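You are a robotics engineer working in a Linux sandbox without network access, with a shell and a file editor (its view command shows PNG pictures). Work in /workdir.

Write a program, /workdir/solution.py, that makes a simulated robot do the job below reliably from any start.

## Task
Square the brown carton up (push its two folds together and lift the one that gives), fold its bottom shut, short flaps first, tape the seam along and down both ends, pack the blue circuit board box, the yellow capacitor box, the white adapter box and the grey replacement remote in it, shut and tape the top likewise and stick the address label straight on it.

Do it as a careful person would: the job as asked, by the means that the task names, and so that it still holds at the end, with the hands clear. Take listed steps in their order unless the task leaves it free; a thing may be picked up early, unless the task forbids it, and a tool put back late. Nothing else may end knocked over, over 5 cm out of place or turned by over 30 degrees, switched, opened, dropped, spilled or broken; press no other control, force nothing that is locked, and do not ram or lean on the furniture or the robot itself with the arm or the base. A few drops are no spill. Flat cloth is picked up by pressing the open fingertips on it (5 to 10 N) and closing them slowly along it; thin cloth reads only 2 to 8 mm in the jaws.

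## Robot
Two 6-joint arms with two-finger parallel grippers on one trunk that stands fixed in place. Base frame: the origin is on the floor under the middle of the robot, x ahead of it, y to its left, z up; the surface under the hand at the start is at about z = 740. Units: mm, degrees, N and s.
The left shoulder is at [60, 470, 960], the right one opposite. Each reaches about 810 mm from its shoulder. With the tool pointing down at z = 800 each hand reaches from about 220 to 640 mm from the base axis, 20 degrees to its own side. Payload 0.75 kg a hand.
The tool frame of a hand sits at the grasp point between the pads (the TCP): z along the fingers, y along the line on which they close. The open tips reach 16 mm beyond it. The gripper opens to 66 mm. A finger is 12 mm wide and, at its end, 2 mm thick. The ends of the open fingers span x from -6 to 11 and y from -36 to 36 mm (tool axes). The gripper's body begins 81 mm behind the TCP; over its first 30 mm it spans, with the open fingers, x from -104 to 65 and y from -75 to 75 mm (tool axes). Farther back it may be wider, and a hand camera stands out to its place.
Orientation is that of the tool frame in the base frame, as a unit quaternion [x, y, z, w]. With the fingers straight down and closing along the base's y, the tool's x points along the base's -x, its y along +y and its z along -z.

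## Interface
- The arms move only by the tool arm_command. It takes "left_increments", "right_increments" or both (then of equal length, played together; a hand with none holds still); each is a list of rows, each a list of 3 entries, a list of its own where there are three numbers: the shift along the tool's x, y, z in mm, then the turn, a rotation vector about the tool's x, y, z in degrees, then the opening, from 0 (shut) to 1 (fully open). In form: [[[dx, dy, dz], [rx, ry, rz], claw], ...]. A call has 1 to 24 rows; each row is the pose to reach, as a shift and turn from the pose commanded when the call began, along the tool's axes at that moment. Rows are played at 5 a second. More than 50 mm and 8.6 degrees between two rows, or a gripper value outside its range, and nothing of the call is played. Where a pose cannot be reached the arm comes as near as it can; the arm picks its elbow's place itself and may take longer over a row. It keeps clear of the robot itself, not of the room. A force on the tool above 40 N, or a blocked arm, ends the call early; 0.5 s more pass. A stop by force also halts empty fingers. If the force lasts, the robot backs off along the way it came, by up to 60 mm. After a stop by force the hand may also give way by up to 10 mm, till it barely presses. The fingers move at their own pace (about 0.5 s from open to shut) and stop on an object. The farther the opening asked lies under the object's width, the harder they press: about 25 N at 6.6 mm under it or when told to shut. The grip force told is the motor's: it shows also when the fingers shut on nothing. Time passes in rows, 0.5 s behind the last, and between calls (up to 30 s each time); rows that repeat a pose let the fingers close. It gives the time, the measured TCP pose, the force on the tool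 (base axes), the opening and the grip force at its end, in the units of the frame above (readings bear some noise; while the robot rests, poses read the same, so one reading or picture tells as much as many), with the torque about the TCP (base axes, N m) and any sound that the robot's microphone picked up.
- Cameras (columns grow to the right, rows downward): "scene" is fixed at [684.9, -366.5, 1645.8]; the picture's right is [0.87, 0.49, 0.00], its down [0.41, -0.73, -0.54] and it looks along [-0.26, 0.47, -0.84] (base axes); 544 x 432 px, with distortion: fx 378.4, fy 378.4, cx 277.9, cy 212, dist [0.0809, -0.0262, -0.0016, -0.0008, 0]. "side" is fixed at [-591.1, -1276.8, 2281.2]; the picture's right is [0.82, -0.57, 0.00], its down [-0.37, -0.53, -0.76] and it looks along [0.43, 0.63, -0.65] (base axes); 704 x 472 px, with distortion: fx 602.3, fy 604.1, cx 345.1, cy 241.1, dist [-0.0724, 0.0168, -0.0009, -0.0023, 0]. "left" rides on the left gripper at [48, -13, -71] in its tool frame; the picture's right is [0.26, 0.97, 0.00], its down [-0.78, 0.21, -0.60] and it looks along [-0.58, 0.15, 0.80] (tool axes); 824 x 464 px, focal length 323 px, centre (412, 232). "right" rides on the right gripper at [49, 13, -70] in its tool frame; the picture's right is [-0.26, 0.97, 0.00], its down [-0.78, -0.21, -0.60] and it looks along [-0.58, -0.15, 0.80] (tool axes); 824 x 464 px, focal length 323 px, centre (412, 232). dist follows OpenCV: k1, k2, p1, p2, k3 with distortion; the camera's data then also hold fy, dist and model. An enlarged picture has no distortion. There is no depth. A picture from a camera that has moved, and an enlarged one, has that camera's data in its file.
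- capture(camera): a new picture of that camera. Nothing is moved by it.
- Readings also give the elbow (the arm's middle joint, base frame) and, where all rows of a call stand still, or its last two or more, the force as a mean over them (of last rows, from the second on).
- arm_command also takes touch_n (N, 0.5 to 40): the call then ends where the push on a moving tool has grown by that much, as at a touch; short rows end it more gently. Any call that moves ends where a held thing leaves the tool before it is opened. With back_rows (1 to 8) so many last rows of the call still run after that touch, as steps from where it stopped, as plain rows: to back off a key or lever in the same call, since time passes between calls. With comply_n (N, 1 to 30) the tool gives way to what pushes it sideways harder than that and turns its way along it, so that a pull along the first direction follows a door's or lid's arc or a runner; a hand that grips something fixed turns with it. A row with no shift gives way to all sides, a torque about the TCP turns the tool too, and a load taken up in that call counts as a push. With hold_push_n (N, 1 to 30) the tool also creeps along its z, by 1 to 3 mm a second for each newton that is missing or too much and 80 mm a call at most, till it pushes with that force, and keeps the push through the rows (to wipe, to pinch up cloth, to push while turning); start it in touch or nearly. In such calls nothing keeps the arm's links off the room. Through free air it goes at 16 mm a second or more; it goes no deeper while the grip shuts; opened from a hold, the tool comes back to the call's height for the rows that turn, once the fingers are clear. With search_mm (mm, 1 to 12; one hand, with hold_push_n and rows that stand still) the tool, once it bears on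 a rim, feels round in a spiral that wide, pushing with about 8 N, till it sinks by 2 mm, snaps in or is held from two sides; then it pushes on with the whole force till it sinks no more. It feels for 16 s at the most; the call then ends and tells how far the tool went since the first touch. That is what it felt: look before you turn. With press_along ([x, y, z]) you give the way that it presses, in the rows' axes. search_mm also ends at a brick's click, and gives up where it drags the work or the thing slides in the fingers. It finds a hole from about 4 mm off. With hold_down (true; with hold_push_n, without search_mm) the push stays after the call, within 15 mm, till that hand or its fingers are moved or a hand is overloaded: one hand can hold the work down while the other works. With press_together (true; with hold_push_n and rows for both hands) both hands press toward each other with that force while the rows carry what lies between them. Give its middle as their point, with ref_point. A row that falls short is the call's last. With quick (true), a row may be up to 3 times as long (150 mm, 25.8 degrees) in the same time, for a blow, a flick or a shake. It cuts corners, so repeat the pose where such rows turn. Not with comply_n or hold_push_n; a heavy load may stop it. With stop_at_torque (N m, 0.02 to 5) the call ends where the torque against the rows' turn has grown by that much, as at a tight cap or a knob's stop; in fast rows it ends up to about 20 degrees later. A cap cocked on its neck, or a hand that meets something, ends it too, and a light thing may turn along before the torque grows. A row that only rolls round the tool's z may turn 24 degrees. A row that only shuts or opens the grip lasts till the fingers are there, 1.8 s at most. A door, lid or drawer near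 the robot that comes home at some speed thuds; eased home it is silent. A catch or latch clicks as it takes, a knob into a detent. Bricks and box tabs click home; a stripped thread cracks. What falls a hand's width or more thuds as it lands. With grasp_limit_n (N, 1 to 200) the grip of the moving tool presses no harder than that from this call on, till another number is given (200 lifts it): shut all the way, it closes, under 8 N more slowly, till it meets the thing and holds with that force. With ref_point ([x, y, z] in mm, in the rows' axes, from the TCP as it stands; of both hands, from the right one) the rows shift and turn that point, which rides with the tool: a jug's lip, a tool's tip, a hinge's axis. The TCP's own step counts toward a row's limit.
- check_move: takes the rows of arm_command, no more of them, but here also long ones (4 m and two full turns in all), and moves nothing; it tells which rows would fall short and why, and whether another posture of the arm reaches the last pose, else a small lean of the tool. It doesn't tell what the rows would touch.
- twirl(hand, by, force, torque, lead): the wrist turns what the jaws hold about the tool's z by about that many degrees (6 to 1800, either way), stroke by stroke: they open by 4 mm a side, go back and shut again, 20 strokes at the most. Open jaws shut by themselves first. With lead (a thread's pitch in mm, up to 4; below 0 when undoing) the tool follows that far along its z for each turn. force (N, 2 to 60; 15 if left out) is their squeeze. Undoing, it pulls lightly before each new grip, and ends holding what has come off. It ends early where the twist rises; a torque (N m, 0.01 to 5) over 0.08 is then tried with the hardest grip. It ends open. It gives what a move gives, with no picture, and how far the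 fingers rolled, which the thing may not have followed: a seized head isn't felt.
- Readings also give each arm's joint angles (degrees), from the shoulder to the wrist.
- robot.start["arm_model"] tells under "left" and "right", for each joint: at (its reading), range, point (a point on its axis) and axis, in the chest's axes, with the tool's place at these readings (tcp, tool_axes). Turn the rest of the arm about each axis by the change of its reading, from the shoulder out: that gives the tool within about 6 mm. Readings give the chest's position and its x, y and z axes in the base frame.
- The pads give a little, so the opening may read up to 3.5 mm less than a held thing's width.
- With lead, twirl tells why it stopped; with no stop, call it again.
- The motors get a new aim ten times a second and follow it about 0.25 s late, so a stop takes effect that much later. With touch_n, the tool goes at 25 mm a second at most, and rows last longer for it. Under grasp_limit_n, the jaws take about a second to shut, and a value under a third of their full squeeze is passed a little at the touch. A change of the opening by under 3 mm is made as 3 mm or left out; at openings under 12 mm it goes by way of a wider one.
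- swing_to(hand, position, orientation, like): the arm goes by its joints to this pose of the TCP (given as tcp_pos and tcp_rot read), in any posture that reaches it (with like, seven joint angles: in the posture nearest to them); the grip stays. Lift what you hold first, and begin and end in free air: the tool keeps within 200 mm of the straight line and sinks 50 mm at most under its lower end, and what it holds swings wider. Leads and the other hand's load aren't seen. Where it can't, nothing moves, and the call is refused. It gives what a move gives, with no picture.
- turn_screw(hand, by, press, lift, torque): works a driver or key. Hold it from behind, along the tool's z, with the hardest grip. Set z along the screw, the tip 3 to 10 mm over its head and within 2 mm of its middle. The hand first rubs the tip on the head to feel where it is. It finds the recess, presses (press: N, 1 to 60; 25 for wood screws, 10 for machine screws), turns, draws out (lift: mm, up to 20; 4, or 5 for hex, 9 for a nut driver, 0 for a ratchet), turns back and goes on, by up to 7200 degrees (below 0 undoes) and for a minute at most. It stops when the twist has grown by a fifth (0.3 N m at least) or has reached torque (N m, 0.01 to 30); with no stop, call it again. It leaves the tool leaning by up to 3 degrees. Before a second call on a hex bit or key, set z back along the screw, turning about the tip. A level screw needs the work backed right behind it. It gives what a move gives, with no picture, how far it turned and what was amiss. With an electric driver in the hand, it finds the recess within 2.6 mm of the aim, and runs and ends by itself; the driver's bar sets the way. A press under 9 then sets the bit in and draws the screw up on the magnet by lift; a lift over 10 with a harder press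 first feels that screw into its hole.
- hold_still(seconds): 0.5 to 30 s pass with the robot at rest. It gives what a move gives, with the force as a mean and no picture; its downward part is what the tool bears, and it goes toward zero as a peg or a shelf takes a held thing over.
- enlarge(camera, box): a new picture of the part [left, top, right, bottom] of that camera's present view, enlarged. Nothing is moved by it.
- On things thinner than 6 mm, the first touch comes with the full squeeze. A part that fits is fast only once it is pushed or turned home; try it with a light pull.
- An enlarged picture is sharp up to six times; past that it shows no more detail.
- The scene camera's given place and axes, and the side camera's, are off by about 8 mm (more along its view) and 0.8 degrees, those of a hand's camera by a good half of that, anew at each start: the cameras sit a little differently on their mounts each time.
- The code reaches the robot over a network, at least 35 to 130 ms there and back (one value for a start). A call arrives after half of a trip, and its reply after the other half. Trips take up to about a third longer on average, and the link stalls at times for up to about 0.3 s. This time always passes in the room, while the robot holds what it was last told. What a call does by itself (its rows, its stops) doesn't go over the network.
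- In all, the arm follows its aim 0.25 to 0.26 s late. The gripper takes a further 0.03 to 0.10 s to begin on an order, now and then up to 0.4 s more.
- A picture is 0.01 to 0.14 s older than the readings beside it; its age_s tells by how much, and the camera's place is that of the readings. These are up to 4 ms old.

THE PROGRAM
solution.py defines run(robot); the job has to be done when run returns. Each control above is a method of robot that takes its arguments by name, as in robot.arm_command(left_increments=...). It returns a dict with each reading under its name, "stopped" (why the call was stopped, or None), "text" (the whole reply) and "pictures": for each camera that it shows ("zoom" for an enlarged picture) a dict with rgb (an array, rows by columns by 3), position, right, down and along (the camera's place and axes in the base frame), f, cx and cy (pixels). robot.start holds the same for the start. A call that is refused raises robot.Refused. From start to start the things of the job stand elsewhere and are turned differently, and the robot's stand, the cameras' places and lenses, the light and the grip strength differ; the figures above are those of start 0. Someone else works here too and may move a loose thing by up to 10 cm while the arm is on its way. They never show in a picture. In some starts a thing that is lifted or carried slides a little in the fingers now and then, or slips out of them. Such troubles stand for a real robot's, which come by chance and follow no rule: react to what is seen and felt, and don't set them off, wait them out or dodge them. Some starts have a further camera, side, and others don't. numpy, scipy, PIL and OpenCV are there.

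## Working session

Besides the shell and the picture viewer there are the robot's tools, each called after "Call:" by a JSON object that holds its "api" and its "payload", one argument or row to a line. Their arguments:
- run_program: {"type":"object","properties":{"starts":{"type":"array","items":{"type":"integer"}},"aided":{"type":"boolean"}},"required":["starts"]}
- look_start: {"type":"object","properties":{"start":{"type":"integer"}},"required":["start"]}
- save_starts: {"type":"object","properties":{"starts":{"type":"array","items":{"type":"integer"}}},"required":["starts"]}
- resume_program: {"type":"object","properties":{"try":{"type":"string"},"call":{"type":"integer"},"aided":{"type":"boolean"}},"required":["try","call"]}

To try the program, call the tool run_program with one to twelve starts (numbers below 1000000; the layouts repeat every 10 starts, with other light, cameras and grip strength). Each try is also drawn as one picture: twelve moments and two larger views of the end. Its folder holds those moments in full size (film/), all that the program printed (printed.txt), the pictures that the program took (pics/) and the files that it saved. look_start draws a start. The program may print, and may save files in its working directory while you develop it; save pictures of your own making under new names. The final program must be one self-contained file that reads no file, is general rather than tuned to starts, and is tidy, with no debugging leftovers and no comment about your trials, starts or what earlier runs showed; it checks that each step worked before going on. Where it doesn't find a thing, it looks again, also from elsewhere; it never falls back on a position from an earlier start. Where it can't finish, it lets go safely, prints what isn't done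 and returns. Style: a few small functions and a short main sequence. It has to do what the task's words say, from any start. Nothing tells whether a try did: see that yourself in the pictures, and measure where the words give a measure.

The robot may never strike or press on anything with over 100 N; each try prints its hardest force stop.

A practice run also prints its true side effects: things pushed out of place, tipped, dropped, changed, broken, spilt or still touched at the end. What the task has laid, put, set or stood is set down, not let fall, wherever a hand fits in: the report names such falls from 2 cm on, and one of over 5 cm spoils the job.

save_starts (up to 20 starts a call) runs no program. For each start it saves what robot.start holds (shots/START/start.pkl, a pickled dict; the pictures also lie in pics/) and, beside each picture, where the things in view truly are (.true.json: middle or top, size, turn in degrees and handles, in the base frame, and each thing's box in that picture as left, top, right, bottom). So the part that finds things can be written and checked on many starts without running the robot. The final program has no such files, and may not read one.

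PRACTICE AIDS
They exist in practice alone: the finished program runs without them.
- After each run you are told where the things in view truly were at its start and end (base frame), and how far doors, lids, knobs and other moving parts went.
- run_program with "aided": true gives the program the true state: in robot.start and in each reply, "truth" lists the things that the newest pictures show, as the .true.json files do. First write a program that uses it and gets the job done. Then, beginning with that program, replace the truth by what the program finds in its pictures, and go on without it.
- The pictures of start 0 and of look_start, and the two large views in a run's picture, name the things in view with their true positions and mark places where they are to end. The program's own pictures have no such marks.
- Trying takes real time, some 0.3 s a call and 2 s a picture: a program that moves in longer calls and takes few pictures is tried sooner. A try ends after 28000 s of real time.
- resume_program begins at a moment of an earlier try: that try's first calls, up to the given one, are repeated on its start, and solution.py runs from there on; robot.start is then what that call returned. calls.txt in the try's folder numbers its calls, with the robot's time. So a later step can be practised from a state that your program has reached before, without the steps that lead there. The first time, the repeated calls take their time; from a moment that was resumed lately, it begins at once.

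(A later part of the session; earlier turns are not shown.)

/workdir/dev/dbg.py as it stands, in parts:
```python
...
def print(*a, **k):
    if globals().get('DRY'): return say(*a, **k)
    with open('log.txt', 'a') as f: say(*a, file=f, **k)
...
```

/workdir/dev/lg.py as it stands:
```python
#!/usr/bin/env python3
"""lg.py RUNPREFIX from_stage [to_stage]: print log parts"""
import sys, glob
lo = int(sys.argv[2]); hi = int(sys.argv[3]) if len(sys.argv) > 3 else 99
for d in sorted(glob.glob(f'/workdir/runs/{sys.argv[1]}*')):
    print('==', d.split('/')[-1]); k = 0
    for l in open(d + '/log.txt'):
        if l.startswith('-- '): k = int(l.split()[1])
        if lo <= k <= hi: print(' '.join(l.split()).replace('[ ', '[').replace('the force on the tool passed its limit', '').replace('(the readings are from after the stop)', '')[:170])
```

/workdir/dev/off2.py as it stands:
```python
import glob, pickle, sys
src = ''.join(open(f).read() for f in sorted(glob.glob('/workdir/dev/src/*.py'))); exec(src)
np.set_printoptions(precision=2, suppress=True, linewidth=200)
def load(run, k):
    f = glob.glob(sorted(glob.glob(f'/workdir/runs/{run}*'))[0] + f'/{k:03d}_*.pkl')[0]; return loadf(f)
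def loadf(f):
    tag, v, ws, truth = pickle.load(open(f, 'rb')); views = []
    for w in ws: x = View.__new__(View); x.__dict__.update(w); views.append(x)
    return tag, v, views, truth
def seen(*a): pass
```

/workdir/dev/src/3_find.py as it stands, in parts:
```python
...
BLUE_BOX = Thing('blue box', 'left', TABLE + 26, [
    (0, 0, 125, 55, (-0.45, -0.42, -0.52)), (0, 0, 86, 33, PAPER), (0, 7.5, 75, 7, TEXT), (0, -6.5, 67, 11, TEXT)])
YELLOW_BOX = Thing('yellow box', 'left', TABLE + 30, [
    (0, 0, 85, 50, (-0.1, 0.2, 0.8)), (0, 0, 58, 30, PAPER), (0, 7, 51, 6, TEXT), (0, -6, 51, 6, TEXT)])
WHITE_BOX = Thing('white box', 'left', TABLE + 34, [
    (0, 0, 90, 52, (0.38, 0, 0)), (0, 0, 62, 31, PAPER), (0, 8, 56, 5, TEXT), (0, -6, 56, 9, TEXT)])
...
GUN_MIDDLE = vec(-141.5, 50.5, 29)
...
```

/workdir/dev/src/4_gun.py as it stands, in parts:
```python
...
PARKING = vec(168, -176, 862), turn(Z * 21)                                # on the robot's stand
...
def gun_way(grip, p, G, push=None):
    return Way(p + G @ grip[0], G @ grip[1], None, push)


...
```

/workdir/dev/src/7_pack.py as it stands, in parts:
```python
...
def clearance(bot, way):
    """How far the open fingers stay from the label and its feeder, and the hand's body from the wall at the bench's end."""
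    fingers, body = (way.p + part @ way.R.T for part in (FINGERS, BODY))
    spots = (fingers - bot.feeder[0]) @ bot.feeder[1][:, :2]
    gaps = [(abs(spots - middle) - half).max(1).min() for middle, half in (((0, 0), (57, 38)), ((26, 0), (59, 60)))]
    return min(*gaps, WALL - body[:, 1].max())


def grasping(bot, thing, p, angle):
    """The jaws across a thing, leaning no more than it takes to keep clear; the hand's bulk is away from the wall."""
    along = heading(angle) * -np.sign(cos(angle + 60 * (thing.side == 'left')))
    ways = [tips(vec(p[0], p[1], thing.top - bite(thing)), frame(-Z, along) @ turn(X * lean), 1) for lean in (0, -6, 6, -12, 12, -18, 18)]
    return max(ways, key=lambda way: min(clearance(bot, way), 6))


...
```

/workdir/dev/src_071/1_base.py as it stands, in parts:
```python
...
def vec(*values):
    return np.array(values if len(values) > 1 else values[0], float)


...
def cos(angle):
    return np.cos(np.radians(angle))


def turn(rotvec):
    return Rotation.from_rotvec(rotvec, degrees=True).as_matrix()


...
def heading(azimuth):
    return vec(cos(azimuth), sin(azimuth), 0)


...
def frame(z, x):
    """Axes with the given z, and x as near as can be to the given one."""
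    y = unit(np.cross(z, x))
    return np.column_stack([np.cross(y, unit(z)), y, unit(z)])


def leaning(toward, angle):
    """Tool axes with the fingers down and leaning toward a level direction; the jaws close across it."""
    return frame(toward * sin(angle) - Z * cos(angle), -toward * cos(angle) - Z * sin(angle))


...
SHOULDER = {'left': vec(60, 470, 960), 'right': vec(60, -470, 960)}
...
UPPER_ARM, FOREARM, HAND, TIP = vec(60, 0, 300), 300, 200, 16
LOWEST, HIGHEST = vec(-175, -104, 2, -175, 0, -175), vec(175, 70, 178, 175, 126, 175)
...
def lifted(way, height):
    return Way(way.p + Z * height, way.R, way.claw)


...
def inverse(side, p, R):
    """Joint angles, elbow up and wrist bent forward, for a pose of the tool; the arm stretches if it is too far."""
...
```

View /tmp/m.png

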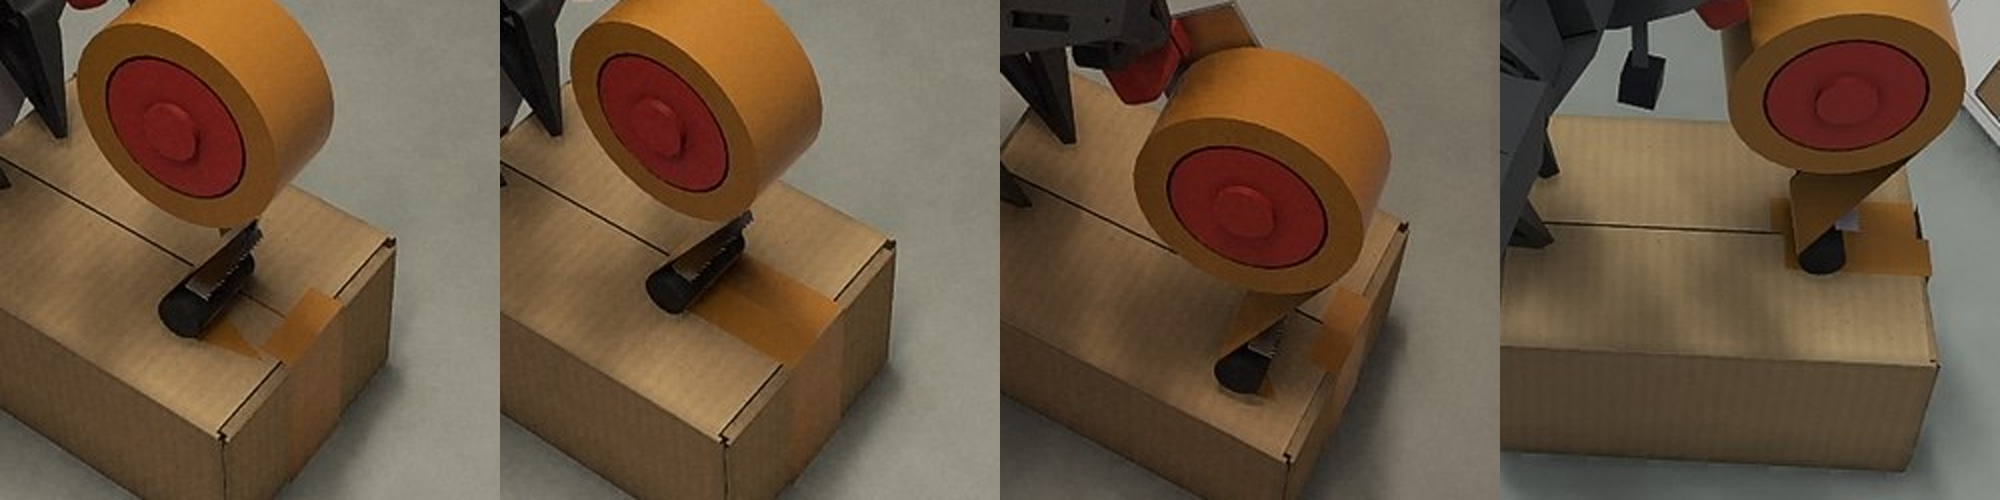

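```bash
cd /workdir/dev; cat > t4.py <<'EOF'
exec(open('/workdir/dev/off2.py').read())
import json
def grip(lean): return vec(-195, 33, -4), turn(Y * -lean) @ turn(Z * 180) @ leaning(X, 0)
def margin(way):
    q = inverse('right', way.p, way.R); w = norm(way.p - way.R[:, 2] * HAND - SHOULDER['right'])
    return min((q - LOWEST).min(), (HIGHEST - q).min(), (590 - w) / 3), q
for c in ((461, -199), (500, -140), (400, -100), (560, -220), (420, -300), (560, -50), (380, 20), (26, -182), (0, -130), (60, -230)):
    z = 769 if c[0] > 200 else 862; out = []
    for yaw in range(-120, 181, 15):
        G = turn(Z * yaw); p = vec(*c, z) - G @ (GUN_MIDDLE * (1, 1, 0))
        ok = [l for l in (46, 30, 15, 0, -15) if min(margin(lifted(gun_way(grip(l), p, G), h))[0] for h in (0, 140)) > 0]
        out.append(str(ok[0]) if ok else '.')
    print(c, ' '.join(f'{o:>3}' for o in out))
print('          ', ' '.join(f'{y:>3}' for y in range(-120, 181, 15)))
G = turn(Z * 31); print(margin(gun_way(grip(46), vec(461, -199, 769) - G @ (GUN_MIDDLE * (1, 1, 0)), G)))
for l in (46, 30, 15, 0, -15): print(l, [margin(lifted(gun_way(grip(l), *PARKING), h)) for h in (0, 140)])
class B: pass
for n in range(10):
    T = {}
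    for f in glob.glob(f'/workdir/shots/{n}/pics/*.true.json'):
        for t in json.load(open(f))['things']: T[t['name']] = t
    b = B(); t = T['address label']; b.feeder = vec(t['centre']), frame(Z, heading(t['yaw'] + 90) * np.sign(cos(t['yaw'] + 90)))
    print(n, [round(clearance(b, grasping(b, th, vec(t['centre']), t['yaw']))) for th in (BLUE_BOX, YELLOW_BOX, WHITE_BOX) for k, t in T.items() if k.startswith(th.name.split()[0])], T.get('label feeder', {}).get('size'))
EOF
python3 t4.py; ./lg.py 071_start17 1 1 | cut -c1-130; grep -h -A3 'left the tool' ../runs/06[789]*/log.txt | cut -c1-200 | head
```

```text
(461, -199)   0  15  30  46  46  46  46  46  46  46  30  46  46  46  46  46  46  46  15  15   0
(500, -140) -15 -15   0   0  30  46  46  46  46  46  46  46  46  46  46  46  46 -15 -15 -15 -15
(400, -100)   0   0   0  15  46  46  46  46  46  46  46   .  46  46  46  46  46  46  30  15   0
(560, -220) -15 -15   0  15  46  46  46  46  46  46  46  46  46  46  46  46   .   .   . -15 -15
(420, -300)  46  46  46  46  46  46  46  46  46  46  46  46  46  46  46  46  46  46  46  46  30
(560, -50)   .   .   .   .   .   .   .  46  46  46  46  46  46  46  46   .   .   .   .   .   .
(380, 20)   .   .   . -15 -15 -15  15  46  46  46  46  46  46  46  46  46  46   .   .   .   .
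(26, -182)  46  46  46  46  46  46  46  46  46  46  46  46  46  46  46  46  46  46  46  46  46
(0, -130)  46  30  30  30  30  46  46  46  46  46  46  46  46  46  46  46  46  46  46  46  46
(60, -230)  46  46  46  46  46  46  46  46  46  46  46  46  46  30  30  46  46  46  46  46  46
           -120 -105 -90 -75 -60 -45 -30 -15   0  15  30  45  60  75  90 105 120 135 150 165 180
(np.float64(-2.57236251067323), array([  32.66,   29.55,  133.81, -177.57,   29.37,   -0.97]))
46 [(np.float64(37.72617994458554), array([137.27,  12.53, 131.53, -44.1 ,  67.94, -34.6 ])), (np.float64(36.43308467254839), array([137.27,  -6.01, 121.2 , -40.17,  89.57, -54.23]))]
30 [(np.float64(44.272893764332366), array([129.29,   4.38, 133.73, -34.34,  57.32, -48.87])), (np.float64(43.1585516752683), array([129.29, -11.61, 120.01, -28.59,  82.84, -65.23]))]
15 [(np.float64(43.1579074156717), array([119.59,  -0.57, 134.84, -19.6 ,  49.72, -68.15])), (np.float64(47.617830135983766), array([119.59, -14.85, 119.16, -15.15,  78.38, -78.  ]))]
0 [(np.float64(43.07096354469655), array([108.62,  -2.09, 134.93,   0.  ,  47.16, -92.38])), (np.float64(48.91354095720321), array([108.62, -15.7 , 118.61,   0.  ,  77.09, -92.38]))]
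-15 [(np.float64(44.02095953580857), array([  97.82,    0.1 ,  133.98,   18.93,   50.98, -115.81])), (np.float64(46.50943964534473), array([  97.82,  -14.04,  118.4 ,   14.85,   79.49, -106.4 ]))]
0 [16, 85, 3] [120.0, 118.0, 75.0]
1 [118, 108, 43] None
2 [67, 23, 56] None
3 [7, 138, 21] None
4 [50, 66, 21] None
5 [6, 124, 29] None
6 [84, 64, 7] None
7 [14, 114, 32] None
8 [15, 140, 25] None
9 [54, 14, 72] None
== 071_start17
-- 1 clear_gun_away
1 156s gun [445.2 -128.7 799.9 354.4] q0.90 2 | red ta[439 -129 769]y-5.0t0
2 190s gun [443.8 -129.7 797. -5.2] q0.92 2 | red ta[439 -129 769]y-5.0t0
3 200s lift r:e[-1 0 -5]F[4 7 -11]w22 ROLLER[445 -5 -14] lean75 tilt87 yaw179 red ta[439 -128 793]y-5.0t3 w2
STOP 202.0 stopped in row 6 (right hand): the held thing left the tool; the commanded pose is now the measured one
RAISE stopped in row 6 (right hand): the held thing left the tool ['clear_gun_away', 'take_gun', 'shift', 'go', 'move']
clear_gun_away: stopped in row 6 (right hand): the held thing left the tool
WITHDRAW 202.0
4 202s mishap r:e[0 0 0]F[0 -1 0]w0 ROLLER[479 -35 -30] lean90 tilt90 yaw-75 blue c[336 538 753]y1.0t0 yellow[385 432 755]y24.0t0 
5 218s gun [423.6 -154.9 799. 351.1] q0.90 2 | red ta[418 -156 769]y-9.0t0
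6 228s gun [422.9 -156.1 797.6 -8.3] q0.92 2 | red ta[418 -156 769]y-9.0t0
7 238s lift r:e[0 1 -3]F[3 7 -10]w22 ROLLER[477 -34 -7] lean86 tilt89 yaw176 red ta[418 -155 795]y-8.0t1 w2
8 244s held [-194.1 32.7 -4.4 -1.3 0.3 -0.3] q0.98 1 | red ta[17 -182 969]y21.0t1
9 250s laid l:e[0 1 1]F[0 0 1]w66 red ta[17 -181 862]y20.0t0 w2
10 255s gun [20.8 -180.3 887.9 20.6] q0.89 2 | red ta[17 -181 862]y20.0t0
STOP 190.8 stopped in row 7 (right hand): the held thing left the tool; the commanded pose is now the measured one
TROUBLE at stage 1 190.8 the right hand is blocked
--
STOP 1824.1 stopped in row 8 (left hand): the held thing left the tool; the commanded pose is now the measured one
RAISE stopped in row 8 (left hand): the held thing left the tool ['_run_code', 'stick_label', 'take_label', 'go', 'move']
stick_label: stopped in row 8 (left hand): the held thing left the tool
WITHDRAW 1824.1 
133 1824s mishap l:e[0 0 0]F[0 0 1]w0  c[453  46 792]y-180t90 blue c[450 123 756]y-90.0t0 yellow[524 124 762]y-89.0t0 white [379 124 764]y-90.0t0 grey r[459 115 789]y-180.0t2 addres[542 452 784]y-83.0
134 1840s box [450.  121.8  -0.6  90.8  93.3  96.5  93.   91. ] q0.93 3 | c[453  46 792]y-180t90 w89 bt90 bb90 lt90 lb90 rt90 ft90
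```

```bash
cd /workdir/dev; ls; wc -l src/*; cat src/1_base.py
```

```text
al.py
ana1.py
ana2.py
ba.py
ba2.py
ba3.py
c1.py
cal.py
cal2.py
cal3.py
cal4.py
cal5.py
crop.py
dbg.py
des.py
dry.py
dry2.py
e1.py
e10.py
e11.py
e12.py
e13.py
e2.py
e3.py
e4.py
e5.py
e6.py
e7.py
e8.py
e9.py
ed.py
fakes.py
g1.py
g2.py
g3.py
g4.py
gunfit.py
gunfit2.py
lay.py
lg.py
lib.py
lib1.py
mk.py
mk.sh
mk2.py
mont.py
off.py
off2.py
raw.py
s1.py
s2.py
sh.py
src
src_067
src_068
src_071
steps.py
t1.py
t2.py
t3.py
t4.py
vis.py
x1.py
x2.py
x3.py
x4.py
zm.py
  334 src/1_base.py
  135 src/2_see.py
  144 src/3_find.py
  125 src/4_gun.py
  352 src/5_carton.py
   81 src/6_tape.py
  210 src/7_pack.py
   74 src/8_main.py
 1455 total
"""Squares up a flat carton, shuts and tapes its bottom, packs it, shuts and tapes its top and labels it.

Units are mm, degrees, N and s; poses are in the base frame. The arms and cameras are first calibrated
against each other. Every later step finds its work in fresh pictures and is checked before the next.
"""
import contextlib
import itertools
import re
from collections import namedtuple

import cv2
import numpy as np
from numpy.linalg import norm
from scipy.optimize import least_squares
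from scipy.spatial.transform import Rotation

X, Y, Z = np.eye(3)
TABLE = 740


class Trouble(Exception):
    """A step has failed."""


class Missing(Trouble):
    """A thing is not found on the bench."""


def tries(trouble, count=3):
    """Count the tries of a loop that is left on success."""
    yield from range(count)
    raise Trouble(trouble)


# ---------------------------------------------------------------- geometry

def vec(*values):
    return np.array(values if len(values) > 1 else values[0], float)


def unit(v):
    return v / norm(v)


def sin(angle):
    return np.sin(np.radians(angle))


def cos(angle):
    return np.cos(np.radians(angle))


def turn(rotvec):
    return Rotation.from_rotvec(rotvec, degrees=True).as_matrix()


def rotvec(R):
    return Rotation.from_matrix(R).as_rotvec(degrees=True)


def heading(azimuth):
    return vec(cos(azimuth), sin(azimuth), 0)


def azimuth(v):
    return np.degrees(np.arctan2(v[1], v[0]))


def frame(z, x):
    """Axes with the given z, and x as near as can be to the given one."""
    y = unit(np.cross(z, x))
    return np.column_stack([np.cross(y, unit(z)), y, unit(z)])


def leaning(toward, angle):
    """Tool axes with the fingers down and leaning toward a level direction; the jaws close across it."""
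    return frame(toward * sin(angle) - Z * cos(angle), -toward * cos(angle) - Z * sin(angle))


# ---------------------------------------------------------------- arms

SHOULDER = {'left': vec(60, 470, 960), 'right': vec(60, -470, 960)}
MIRROR = {'left': vec(-1, 1, 1, -1, 1, -1), 'right': np.ones(6)}
UPPER_ARM, FOREARM, HAND, TIP = vec(60, 0, 300), 300, 200, 16
LOWEST, HIGHEST = vec(-175, -104, 2, -175, 0, -175), vec(175, 70, 178, 175, 126, 175)
STIFFNESS = vec(2.7, 4.6, 4.0, 1.3, 4.0, 0.25)    # N m per degree
JAWS = 66

Way = namedtuple('Way', 'p R claw push', defaults=(None,) * 4)    # what is None stays as it is


def lifted(way, height):
    return Way(way.p + Z * height, way.R, way.claw)


def backed(way, distance):
    return Way(way.p - way.R[:, 2] * distance, way.R, way.claw)


def tips(point, R, claw=None, push=None):
    """The way that has the fingers' very ends at a point."""
    return Way(point - R[:, 2] * TIP, R, claw, push)


def forward(side, q):
    """The joints' places and axes, and the tool's place and axes, at joint angles q."""
    places, axes, p, R = [], [], SHOULDER[side], np.eye(3)
    links = (0 * Z, UPPER_ARM, 0 * Z, FOREARM * Z, 0 * Z, HAND * Z)
    for angle, axis, link in zip(q, vec(Z, Y, Y, Z, Y, Z) * MIRROR[side][:, None], links):
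        places.append(p)
        axes.append(R @ axis)
        R = R @ turn(axis * angle)
        p = p + R @ link
    return vec(places), vec(axes), p, R


def inverse(side, p, R):
    """Joint angles, elbow up and wrist bent forward, for a pose of the tool; the arm stretches if it is too far."""
    def corner(a, b, opposite):
        return np.degrees(np.arccos(np.clip((a * a + b * b - opposite ** 2) / (2 * a * b), -1, 1)))
    wrist, upper, bent = p - R[:, 2] * HAND - SHOULDER[side], norm(UPPER_ARM), azimuth(UPPER_ARM[[2, 0]])
    q1 = azimuth(wrist)
    q2 = azimuth((wrist[2], norm(wrist[:2]))) - corner(upper, norm(wrist), FOREARM) - bent
    q3 = 180 - corner(upper, FOREARM, norm(wrist)) + bent
    M = (turn(Z * q1) @ turn(Y * (q2 + q3))).T @ R
    return vec(q1, q2, q3, azimuth(M[:, 2]), azimuth((M[2, 2], norm(M[2, :2]))), azimuth(M[2] * (-1, 1, 1))) * MIRROR[side]


def true_pose(side, q, fault):
    """Where the tool is when the motors read q; fault holds the joints' offsets and the shoulder's shift and tilt."""
    p, R = forward(side, q + fault[:6])[2:]
    tilt = turn([*fault[9:11], 0])
    return SHOULDER[side] + fault[6:9] + tilt @ (p - SHOULDER[side]), tilt @ R


class Arm:
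    """What one arm has been asked to do, and the order that makes its soft joints do that."""

    def __init__(self, side):
        self.side, self.fault, self.claw = side, np.zeros(17), 1
        self.weight, self.lever = 0, np.zeros(3)    # of a held tool, and from the hand to where that tool works
        self.source = None                          # the way at which a held thing was picked up
        self.adrift = False                         # a row has fallen short, so the robot's aim is not known

    def restart(self, q, sent):
        self.q, self.sent, self.push = q, sent, np.zeros(3)
        self.p, self.R = true_pose(self.side, q, self.fault)
        self.sense, self.trim = np.zeros(6), np.zeros(6)

    def joints(self, p, R):
        back, base = turn([*self.fault[9:11], 0]).T, SHOULDER[self.side]
        return inverse(self.side, base + back @ (p - base - self.fault[6:9]), back @ R) - self.fault[:6]

    def order(self, p, R, claw, push, share):
        """The pose to command so that the tool gets to p, R and pushes there, given sag and friction."""
        q = self.joints(p, R)
        if np.abs(q - self.q).max() > 60 or (q < LOWEST - 8).any() or (q > HIGHEST + 8).any():
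            raise Trouble(f'the {self.side} hand cannot reach {p.round()}')
        self.sense = np.clip(self.sense + (q - self.q) / 0.15, -1, 1)
        self.p, self.R, self.q, self.claw, self.push = p, R, q, claw, push
        places, axes, tool, _ = forward(self.side, q)
        spans = np.diff([*places[[1, 2, 4]], tool], axis=0) @ heading(azimuth(places[4] - places[0])) / 300
        sag = vec(0, 0.15 + spans @ (0.98, 0.7, 0.38), 0.28, 0, 0, 0)
        friction = vec(0.16, max(0.4, 0.6 + spans @ (0.36, 0.29, 0)), 0.42, 0.17, 0.24, 0.17)
        moments = np.cross(tool + R @ self.lever - places, push * share) + np.cross(tool - places, Z * self.weight)
        aim = q - sag + 0.9 * friction * self.sense + self.trim + (moments * axes).sum(1) / 1000 / STIFFNESS
        return (*forward(self.side, np.clip(aim, LOWEST + 1, HIGHEST - 1))[2:], claw)


def between(start, end, k):
    return start[0] + (end[0] - start[0]) * k, start[1] @ turn(rotvec(start[1].T @ end[1]) * k)


def steps_needed(start, end, shift, angle):
    return int(max(norm(end[0] - start[0]) / shift, norm(rotvec(start[1].T @ end[1])) / angle)) + 1


class Bot:
    """Moves the hands by true poses and takes calibrated pictures."""

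    def __init__(self, robot):
        self.robot, self.reply, self.scene_fault = robot, robot.start, np.zeros(6)
        self.gun = self.grip = self.gun_home = None    # where the tape gun lies, how it is held, where it belongs
        self.place, self.rim = WORK_PLACE, ON_LEGS     # where the standing carton was left
        self.feeder = None                             # the middle and axes of the label on its feeder
        self.arm = {side: Arm(side) for side in SHOULDER}
        self.restart()
        self.lens = {name: View(robot.start['pictures'][name]) for name in ('scene', *SHOULDER)}
        for side, arm in self.arm.items():
            self.lens[side] = self.lens[side].seen_from(*arm.sent)

    def restart(self):
        for side, arm in self.arm.items():
            R = Rotation.from_quat(self.reply[side + '_tcp_rot']).as_matrix()
            arm.restart(self.angles(side), (vec(self.reply[side + '_tcp_pos']), R))

    def angles(self, side):
        return np.delete(self.reply[side + '_joint angles'], 2)

    def pose(self, side):
        return true_pose(side, self.angles(side), self.arm[side].fault)

    def width(self, side):
        return self.reply[side + '_width']

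    def move(self, ways, step=30, swing=6):
        """Lead each hand through its list of ways, in step with the other; where a push gets too hard, ease it."""
        arms, legs = [self.arm[side] for side in ways], list(zip(*ways.values()))
        for share in (1, 0.5, 0):
            rows, ends = self.plan(arms, legs, share, step, swing)
            done = self.play(arms, rows)
            if done == len(rows):
                return
            legs = ends[done][0]
            if not ends[done][1] or 'force' not in self.reply['stopped']:
                break
        raise Trouble(self.reply['stopped'].split(';')[0])

    def plan(self, arms, legs, share, step, swing):
        """The rows of orders, and for each the legs that are left and whether a push is meant there."""
        rows, ends = [[arm.sent for arm in arms]], []
        for n, leg in enumerate(legs):
            starts = [Way(arm.p, arm.R, arm.claw, arm.push) for arm in arms]
            idle = [start if way.p is None else start._replace(push=0 * Z) for start, way in zip(starts, leg)]
            goals = [Way(*(old if new is None else new for old, new in zip(*pair))) for pair in zip(idle, leg)]
            count = max(max(steps_needed(a, b, step, swing), int(norm(b.push - a.push) / 4)) for a, b in zip(starts, goals))
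            for k in np.arange(1, count + 1) / count:
                last = rows[-1]
                orders = [arm.order(*between(a, b, k), b.claw, a.push + (b.push - a.push) * k, share)
                          for arm, a, b in zip(arms, starts, goals)]
                parts = max(steps_needed(a, b, 49, 8.5) for a, b in zip(last, orders))
                rows += [[(*between(a, b, (i + 1) / parts), b[2]) for a, b in zip(last, orders)] for i in range(parts)]
                ends += [([goals] + legs[n + 1:], any(way.push.any() for way in starts + goals))] * parts
        return rows[1:], ends

    def play(self, arms, rows):
        """The number of rows that were played to their end."""
        for first in range(0, len(rows), 24):
            increments, batch = {}, rows[first:first + 24]
            for arm, poses in zip(arms, zip(*batch)):
                p0, R0 = arm.sent
                increments[arm.side + '_increments'] = [
                    [((p - p0) @ R0).tolist(), rotvec(R0.T @ R).tolist(), float(claw)] for p, R, claw in poses]
            self.reply = self.robot.arm_command(**increments)
            for arm, pose in zip(arms, batch[-1]):
                arm.sent = pose[:2]
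                arm.adrift |= arm.side + ' hand out of reach' in self.reply['text']
            if self.reply['stopped']:
                self.restart()
                row = re.search(r'row (\d+)', self.reply['stopped'])
                return min(first + (int(row[1]) if row else 24), len(rows)) - 1
        return len(rows)

    def go(self, side, *ways, **pace):
        self.move({side: ways}, **pace)

    def both(self, *pairs, **pace):
        self.move(dict(zip(SHOULDER, zip(*pairs))), **pace)

    def shift(self, side, *shifts, **pace):
        self.go(side, *[Way(self.arm[side].p + shift) for shift in shifts], **pace)

    def grasp(self, side, claw=0):
        """Shut or open the jaws, and tell how far apart they end."""
        self.go(side, Way(claw=claw), *[Way()] * 4)
        return self.width(side)

    def settle(self, *sides):
        """In free air, take out what the model of sag and friction has missed."""
        for side in sides * 2:
            arm = self.arm[side]
            if norm(self.pose(side)[0] - arm.p) > 1.5:
                miss = arm.q - self.angles(side)
                clear = np.abs(miss) > 0.1
                arm.trim = np.clip(arm.trim + clear * miss * np.where(miss * arm.sense > 0, 1, 0.3), -2, 2)
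                arm.sense = np.where(clear, np.sign(miss), arm.sense)
                self.go(side, Way())

    def travel(self, side, way, height=1030):
        """Up to a safe height, over by the joints, and down to the way."""
        def raised(p, R):
            p = vec(p[0], p[1], max(p[2], height))
            wrist = p - R[:, 2] * HAND - SHOULDER[side]
            return p - heading(azimuth(wrist)) * max(0, norm(wrist[:2]) - np.sqrt(565 ** 2 - wrist[2] ** 2)), R
        arm = self.arm[side]
        q0, q1 = arm.joints(*raised(arm.p, arm.R)), arm.joints(*raised(way.p, way.R))
        shares = np.linspace(0, 1, int(np.abs(q1 - q0).max() / 5) + 2)
        over = [Way(*raised(*true_pose(side, q0 + (q1 - q0) * k, arm.fault))) for k in shares]
        arm.trim = np.zeros(6)
        self.go(side, *over, Way(claw=way.claw), step=40, swing=8)
        if arm.adrift:
            self.swing(side, arm.q)
        self.go(side, way, step=40, swing=8)

    def swing(self, side, q):
        """Let the robot find its own way to a posture."""
        p, R = forward(side, q)[2:]
        self.reply = self.robot.swing_to(hand=side, position=p.tolist(), orientation=Rotation.from_matrix(R).as_quat().tolist(),
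                                         like=np.insert(q, 2, 0).tolist())
        self.arm[side].restart(q, (p, R))
        self.arm[side].adrift = False

    def wait(self, seconds):
        for _ in range(seconds // 15):
            self.reply = self.robot.hold_still(seconds=15)

    def level(self, height):
        """The calibration leaves all heights open by a common amount; take that much off them."""
        self.scene_fault[2] -= height
        for arm in self.arm.values():
            arm.fault[8] -= height
            arm.p = arm.p - Z * height

    def camera(self, name, q=None):
        """Where a camera is told to be and where it truly is, both as a frame that its lens is fixed in."""
        if name == 'scene':
            told = self.lens[name].place
            return (told, np.eye(3)), (told + self.scene_fault[:3], turn(self.scene_fault[3:]))
        q, fault = self.angles(name) if q is None else q, self.arm[name].fault
        p, R = true_pose(name, q, fault)
        return forward(name, q)[2:], (p + R @ fault[11:14], R @ turn(fault[14:]))

    def look(self, name, middle, radius):
        """An enlarged view of a ball in space, or None if that camera does not see its middle."""
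        told, true = self.camera(name)
        lens = self.lens[name] if name == 'scene' else self.lens[name].moved_to(*true)
        size = vec(lens.rgb.shape[1::-1])
        spot, depth = lens.project(middle), lens.depth(middle)
        if depth < 30 or (spot < 0).any() or (spot > size).any():
            return None
        half = np.clip(lens.f * radius / depth, size[0] / 12, size / 2)
        spot = np.clip(spot, half, size - half)
        box = [int(v) for v in (*(spot - half), *(spot + half))]
        return View(self.robot.enlarge(camera=name, box=box)['pictures']['zoom']).seen_from(*told).moved_to(*true)
```

```bash
cd /workdir/dev; cat src/2_see.py src/3_find.py
```

```text
# ---------------------------------------------------------------- pictures

class View:
    """A picture with the place and axes of its camera."""

    def __init__(self, picture):
        self.picture, self.rgb, self.f = picture, picture['rgb'], picture['f']
        self.place = vec(picture['position'])
        self.axes = turn(rotvec(np.column_stack([picture[k] for k in ('right', 'down', 'along')])))

    def moved_to(self, p, R):
        view = View(self.picture)
        view.place, view.axes = p + R @ self.place, R @ self.axes
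        return view

    def seen_from(self, p, R):
        return self.moved_to(-p @ R, R.T)

    def depth(self, points):
        return (points - self.place) @ self.axes[:, 2]

    def project(self, points):
        d = (points - self.place) @ self.axes
        return d[..., :2] / np.maximum(d[..., 2:], 1) * self.f + (self.picture['cx'], self.picture['cy'])

    def sample(self, image, points):
        return cv2.remap(image, self.project(points).astype(np.float32), None, cv2.INTER_LINEAR)

    def colours(self):
        """Log brightness, red over green and green over blue, all taken from the grey of the table."""
        mix = vec((1 / 3, 1, 0), (1 / 3, -1, 1), (1 / 3, 0, -1))
        logs = cv2.GaussianBlur((np.log(self.rgb + 8.0) @ mix).astype(np.float32), None, 0.8)
        grey = (np.abs(logs[..., 1:]).max(2) < 0.17) & (logs[..., 0] > 4.3)
        return logs - (np.median(logs[grey], 0) if grey.sum() > 1000 else np.float32((5, 0, 0)))


def grid(corner, across, down, width, height):
    rows, columns = np.indices((height, width))
    return corner + columns[..., None] * across + rows[..., None] * down


# ---------------------------------------------------------------- calibration

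POSTURES = [(5, 15, 75, 5, 90, -50), (5, 10, 130, 105, 65, -125), (10, 20, 115, 100, 95, -20), (5, 25, 90, 80, 90, 25),
            (65, 35, 70, -40, 100, 40), (65, 40, 65, -60, 80, 85), (65, 15, 120, -80, 60, 120),
            (60, 10, 125, -105, 40, 60), (60, 30, 60, -55, 85, -85), (55, 30, 65, -45, 55, -115)]
ARM_SPREAD = [1, 0.3, 0.3, 3, 3, 3] + [5, 4, 2] + [0.2] * 2 + [4] * 3 + [0.3] * 3
SPREAD = vec(ARM_SPREAD * 2 + [7] * 3 + [0.6] * 3)


def features(view):
    """Keypoints, descriptors and rays of the view, laid flat on the back of the bench and on its top."""
    grey, found = cv2.cvtColor(view.rgb, cv2.COLOR_RGB2GRAY), []
    for corner, down, height in ((vec(810, 600, 1060), unit(vec(-0.42, 0, -1)), 400), (vec(750, 600, 760), -X, 520)):
        keys, descriptors = cv2.SIFT_create(1000, enable_precise_upscale=True).detectAndCompute(
            view.sample(grey, grid(corner, -Y, down, 1300, height)), None)
        spots = vec([key.pt for key in keys]).reshape(-1, 2)
        rays = corner + spots @ vec(-Y, down) - view.place
        found.append((spots, descriptors, rays / norm(rays, axis=1)[:, None]))
    return found


def shared_rays(one, other):
    """Pairs of rays that meet in the same point of some flat thing."""
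    for (spots, descriptors, rays), (spots2, descriptors2, rays2) in zip(one, other):
        if min(len(spots), len(spots2)) < 10:
            continue
        pairs = np.array([(a.queryIdx, a.trainIdx) for a, b in cv2.BFMatcher().knnMatch(descriptors, descriptors2, 2)
                          if a.distance < 0.75 * b.distance])
        while len(pairs) >= 10:
            flat = cv2.findHomography(spots[pairs[:, 0]], spots2[pairs[:, 1]], cv2.RANSAC, 1.5, maxIters=400)[1][:, 0] > 0
            if flat.sum() < 10:
                break
            yield from zip(rays[pairs[flat, 0]], rays2[pairs[flat, 1]])
            pairs = pairs[~flat]


def calibrate(bot):
    """Look at the bench from many postures and find the faults of arms and cameras that make all rays meet."""
    shots = []
    for side in SHOULDER:
        rest(bot)
        for q in POSTURES:
            bot.travel(side, Way(*forward(side, vec(q))[2:], 1), 930)
            bot.go(side, Way())
            shots.append((side, bot.angles(side), View(bot.robot.capture(camera=side)['pictures'][side])))
    rest(bot)
    for spot in [vec(730, y, 870) for y in (-380, -220, 30, 160, 290)] + [vec(600, 480, 790), vec(430, 470, 760), vec(480, -260, 760)]:
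        shots += [('scene', None, view) for view in [bot.look('scene', spot, 130)] if view]
    found = [features(view) for _, _, view in shots]
    i, j, ray, ray2 = map(np.array, zip(*[(i, j, *rays) for i, j in itertools.combinations(range(len(shots)), 2)
                                          if shots[i][0] != 'scene' for rays in shared_rays(found[i], found[j])]))

    def gaps(faults):
        bot.arm['left'].fault, bot.arm['right'].fault, bot.scene_fault = np.split(faults, (17, 34))
        places, turns = [], []
        for name, q, view in shots:
            told, true = bot.camera(name, q)
            turns.append(true[1] @ told[1].T)
            places.append(true[0] + turns[-1] @ (view.place - told[0]))
        base = vec(places)[j] - vec(places)[i]
        a, b = np.einsum('nij,nj->ni', vec(turns)[i], ray), np.einsum('nij,nj->ni', vec(turns)[j], ray2)
        return 320 * (np.cross(base, a) * b).sum(1) / np.hypot(norm(np.cross(base, a), axis=1), norm(np.cross(base, b), axis=1))

    def misfit(faults, pixels):
        e = gaps(faults) / pixels
        return np.r_[e / (1 + e * e) ** 0.4 / 2, faults / SPREAD]

    faults = 0 * SPREAD
    for pixels in (10, 3, 1, 0.4):
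        faults = least_squares(misfit, faults, x_scale=SPREAD, max_nfev=8, args=(pixels,)).x
    gap = np.abs(gaps(faults))
    for arm in bot.arm.values():
        arm.p, arm.R = true_pose(arm.side, arm.q, arm.fault)
    note('calibration', len(gap), float(np.median(gap)), int((gap[j >= 20] < 1).sum()), int((gap[(i < 10) & (j >= 10) & (j < 20)] < 1).sum()))
    if np.median(gap) > 0.5:
        raise Trouble('the pictures do not agree')


def watching(place, target):
    """The way at which a hand's camera has the target in sight above the fingers."""
    off = target - place - Z * 70
    return Way(place, leaning(unit(off * (1, 1, 0)), azimuth((-off[2], norm(off[:2]))) - 20), 1)


# The hands rest out of the way and out of the scene camera's sight lines, their own cameras toward the work.
RESTING = {'left': watching(vec(380, 330, 1060), vec(430, 20, 790)), 'right': watching(vec(300, -600, 1060), vec(430, 20, 790))}


def rest(bot, *sides):
    for side in sides or SHOULDER:
        if norm(bot.arm[side].p - RESTING[side].p) > 20:
            bot.travel(side, RESTING[side])


# ---------------------------------------------------------------- finding things

def best(score, guess, spread, rounds=20):
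    """The values about the guess that score highest, by an evolution strategy that is started twice."""
    random, middle = np.random.default_rng(0), vec(guess)
    for width in (1, 0.3):
        shape = np.diag(vec(spread) * width) ** 2
        for _ in range(rounds):
            trials = random.multivariate_normal(0 * middle, shape, 48)
            elite = trials[np.argsort([-score(middle + trial) for trial in trials])[:10]]
            middle, shape = middle + elite.mean(0), 0.55 * shape + 0.045 * elite.T @ elite
    return middle


# A thing's top is drawn as rectangles (x, y, length, width, colour), the first of them its outline.
Thing = namedtuple('Thing', 'name side top marks')
PAPER, TEXT, INK, RED = (0.45, 0, 0), (-0.05, 0, 0), (-0.9, 0, 0), (-0.1, 0.7, 0.05)
BLUE_BOX = Thing('blue box', 'left', TABLE + 26, [
    (0, 0, 125, 55, (-0.45, -0.42, -0.52)), (0, 0, 86, 33, PAPER), (0, 7.5, 75, 7, TEXT), (0, -6.5, 67, 11, TEXT)])
YELLOW_BOX = Thing('yellow box', 'left', TABLE + 30, [
    (0, 0, 85, 50, (-0.1, 0.2, 0.8)), (0, 0, 58, 30, PAPER), (0, 7, 51, 6, TEXT), (0, -6, 51, 6, TEXT)])
WHITE_BOX = Thing('white box', 'left', TABLE + 34, [
    (0, 0, 90, 52, (0.38, 0, 0)), (0, 0, 62, 31, PAPER), (0, 8, 56, 5, TEXT), (0, -6, 56, 9, TEXT)])
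REMOTE = Thing('remote', 'right', TABLE + 19, [
    (0, 0, 150, 42, (0.05, 0, -0.06)), (-23, 0, 23, 23, INK), (-23, 0, 10, 10, PAPER), (58.5, 10, 7, 7, RED),
    (-52.5, -9, 5, 16, RED), (-52.5, 13.5, 5, 7, (-0.4, -0.4, -0.6)), (-52.5, 4.5, 5, 7, (0, 0.2, 0.8)),
    *[(x, y, 7.5, 7.5, INK) for x in (7, 19, 31, 43) for y in (-12, 0, 12)]])
LABEL = Thing('label', 'left', TABLE + 75, [
    (0, 0, 114, 76, (1.1, 0, 0)), (-35, 0, 25, 48, (0.4, 0, 0)), (-6, 7, 4, 48, (0.7, 0, 0)), (46, 9, 5, 44, (0.5, 0, 0))])
MARGIN = 7


def drawing(thing, pixel):
    """Places in a thing's top and the colours there."""
    half = vec(thing.marks[0][2:4]) / 2 + MARGIN
    y, x = np.mgrid[-half[1]:half[1]:0.5, -half[0]:half[0]:0.5]
    image = np.zeros((*x.shape, 3))
    for u, v, length, width, colour in thing.marks:
        image[(abs(x - u) < length / 2) & (abs(y - v) < width / 2)] = colour
    layers = [cv2.resize(layer, None, fx=0.5 / pixel, fy=0.5 / pixel, interpolation=cv2.INTER_AREA)
              for layer in (np.dstack([x, y, 0 * x]), cv2.GaussianBlur(image, None, 2))]
    return layers[0], layers[1].astype(np.float32)


def find(view, thing, around, radius, ignore=None):
    """The middle and heading of the top that looks most like the thing's, and how alike they are (up to 1)."""
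    colours, matches = np.clip(view.colours(), -1, 1), []
    if ignore is not None and view.depth(ignore).min() > 10:
        cv2.fillConvexPoly(colours, cv2.convexHull(np.int32(view.project(ignore))), (0, 0, 0))
    spots, image = drawing(thing, 2)
    size = int(radius + spots[..., 0].max())
    for angle in range(0, 360, 8):
        along, across = 2 * heading(angle), 2 * heading(angle + 90)
        plan = grid(around - (along + across) * size / 2, along, across, size, size)
        fits = cv2.matchTemplate(view.sample(colours, plan) + np.float32(np.random.rand(size, size, 3) / 8), image, cv2.TM_CCOEFF_NORMED)
        _, likeness, _, (column, row) = cv2.minMaxLoc(fits)
        matches.append((likeness, *(plan[row, column] - turn(Z * angle) @ spots[0, 0]), angle))
    spots, image = drawing(thing, 1)

    def alike(v):
        return cv2.matchTemplate(view.sample(colours, v[:3] + spots @ turn(Z * v[3]).T), image, cv2.TM_CCOEFF_NORMED)[0, 0]

    rough = max(matches)[1:]
    v = best(lambda v: alike(v) - ((v[2] - around[2]) / 60) ** 2, rough, (2, 2, 3, 3), 8)
    return v[:3], v[3], alike(v)


def warmth(colours):
    return np.minimum(colours[..., 1] / 0.2, (colours[..., 1] + colours[..., 2]) / 0.46) * 3 - 1.5


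def redness(colours):
    return (colours[..., 1] - colours[..., 2] - 0.2) * 8


def votes(view, hue):
    """From 1 where the picture has a hue to -1 where it has not, and near 0 where the dark robot may hide it."""
    colours = view.colours()
    sure = np.clip(hue(colours), -np.clip(2.5 * colours[..., 0] + 2.5, 0.1, 1), np.clip(2 * colours[..., 0] + 3.6, 0, 1))
    return cv2.resize(sure, None, fx=0.5, fy=0.5, interpolation=cv2.INTER_AREA)


def cover(views, shape, guesses, spread):
    """The values at which a shape (for each hue, its convex parts) best covers the views, and how well (up to 1)."""
    guesses, spread = vec(guesses), vec(spread)
    maps = [(view, hue, votes(view, hue)) for view in views for hue in shape(guesses[0])]

    def covered(values, measure=np.asarray):
        parts, total = shape(values), 0
        for view, hue, image in maps:
            mask = np.zeros(image.shape, np.uint8)
            for part in parts[hue]:
                cv2.fillConvexPoly(mask, cv2.convexHull(np.int32((view.project(part) - 0.5) * 8)), 1, shift=4)
            total += cv2.countNonZero(mask) * cv2.mean(measure(image), mask)[0]
        return total

    values = max((best(lambda v: covered(v) - 30 * norm((v - guess) / spread) ** 2, guess, spread)
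                  for guess in sorted(guesses, key=covered)[-3:]), key=covered)
    return values, covered(values) / (1 + covered(values, np.abs))


def lattice(*spans):
    return vec(list(itertools.product(*spans)))


def disc(x, y, radius, heights):
    return vec([(x + radius * cos(a), y + radius * sin(a), z) for a in range(0, 360, 15) for z in heights])


# The gun's axes: from the roller's middle, x away from the handle, y toward the roll, z along the roller.
HANDLE, HUB, ROLL = lattice((-294, -160), (22.5, 44), (-16, 13)), disc(-105, 59, 36.7, [27.5]), disc(-105, 59, 53.5, [-32, 28])
GUN_MIDDLE = vec(-141.5, 50.5, 29)


def gun_shape(p, G):
    handle, hub, roll = (p + part @ G.T for part in (HANDLE, HUB, ROLL))
    return {redness: [handle, hub], warmth: [handle, roll]}


LENGTH, WIDTH, HEIGHT, FLAP = 225, 155, 101, 75


def carton_shape(p, C, shear, upper, lower):
    """Walls and flaps about the carton's middle, x along it and z up its tube.

    Flaps go in the order far, near, left, right, by their angle from the wall's plane; at 90 they are shut.
    """
    along, across = X * LENGTH / 2, heading(shear) * WIDTH / 2
    parts = []
    for k, (out, half) in enumerate([(along, across), (-along, across), (across, along), (-across, along)]):
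        edge, inward = vec(out + half, out - half), -unit(out - unit(half) * (out @ unit(half)))
        parts.append(np.vstack([edge + Z * HEIGHT / 2, edge - Z * HEIGHT / 2]))
        for up, angle in ((Z, upper[k]), (-Z, lower[k])):
            hinge = edge - vec(unit(half), -unit(half)) * 2 + up * (HEIGHT / 2 + 4 * (k > 1) * sin(angle))
            parts.append(np.vstack([hinge, hinge + FLAP * (up * cos(angle) + inward * sin(angle))]))
    return {warmth: [p + part @ C.T for part in parts]}


def views_of(bot, middle, radius):
    """Pictures of a ball in space from all cameras that are outside it and see it."""
    views = [bot.look(name, middle, radius) for name in bot.lens if norm(bot.camera(name)[1][0] - middle) > radius]
    return [view for view in views if view]
```

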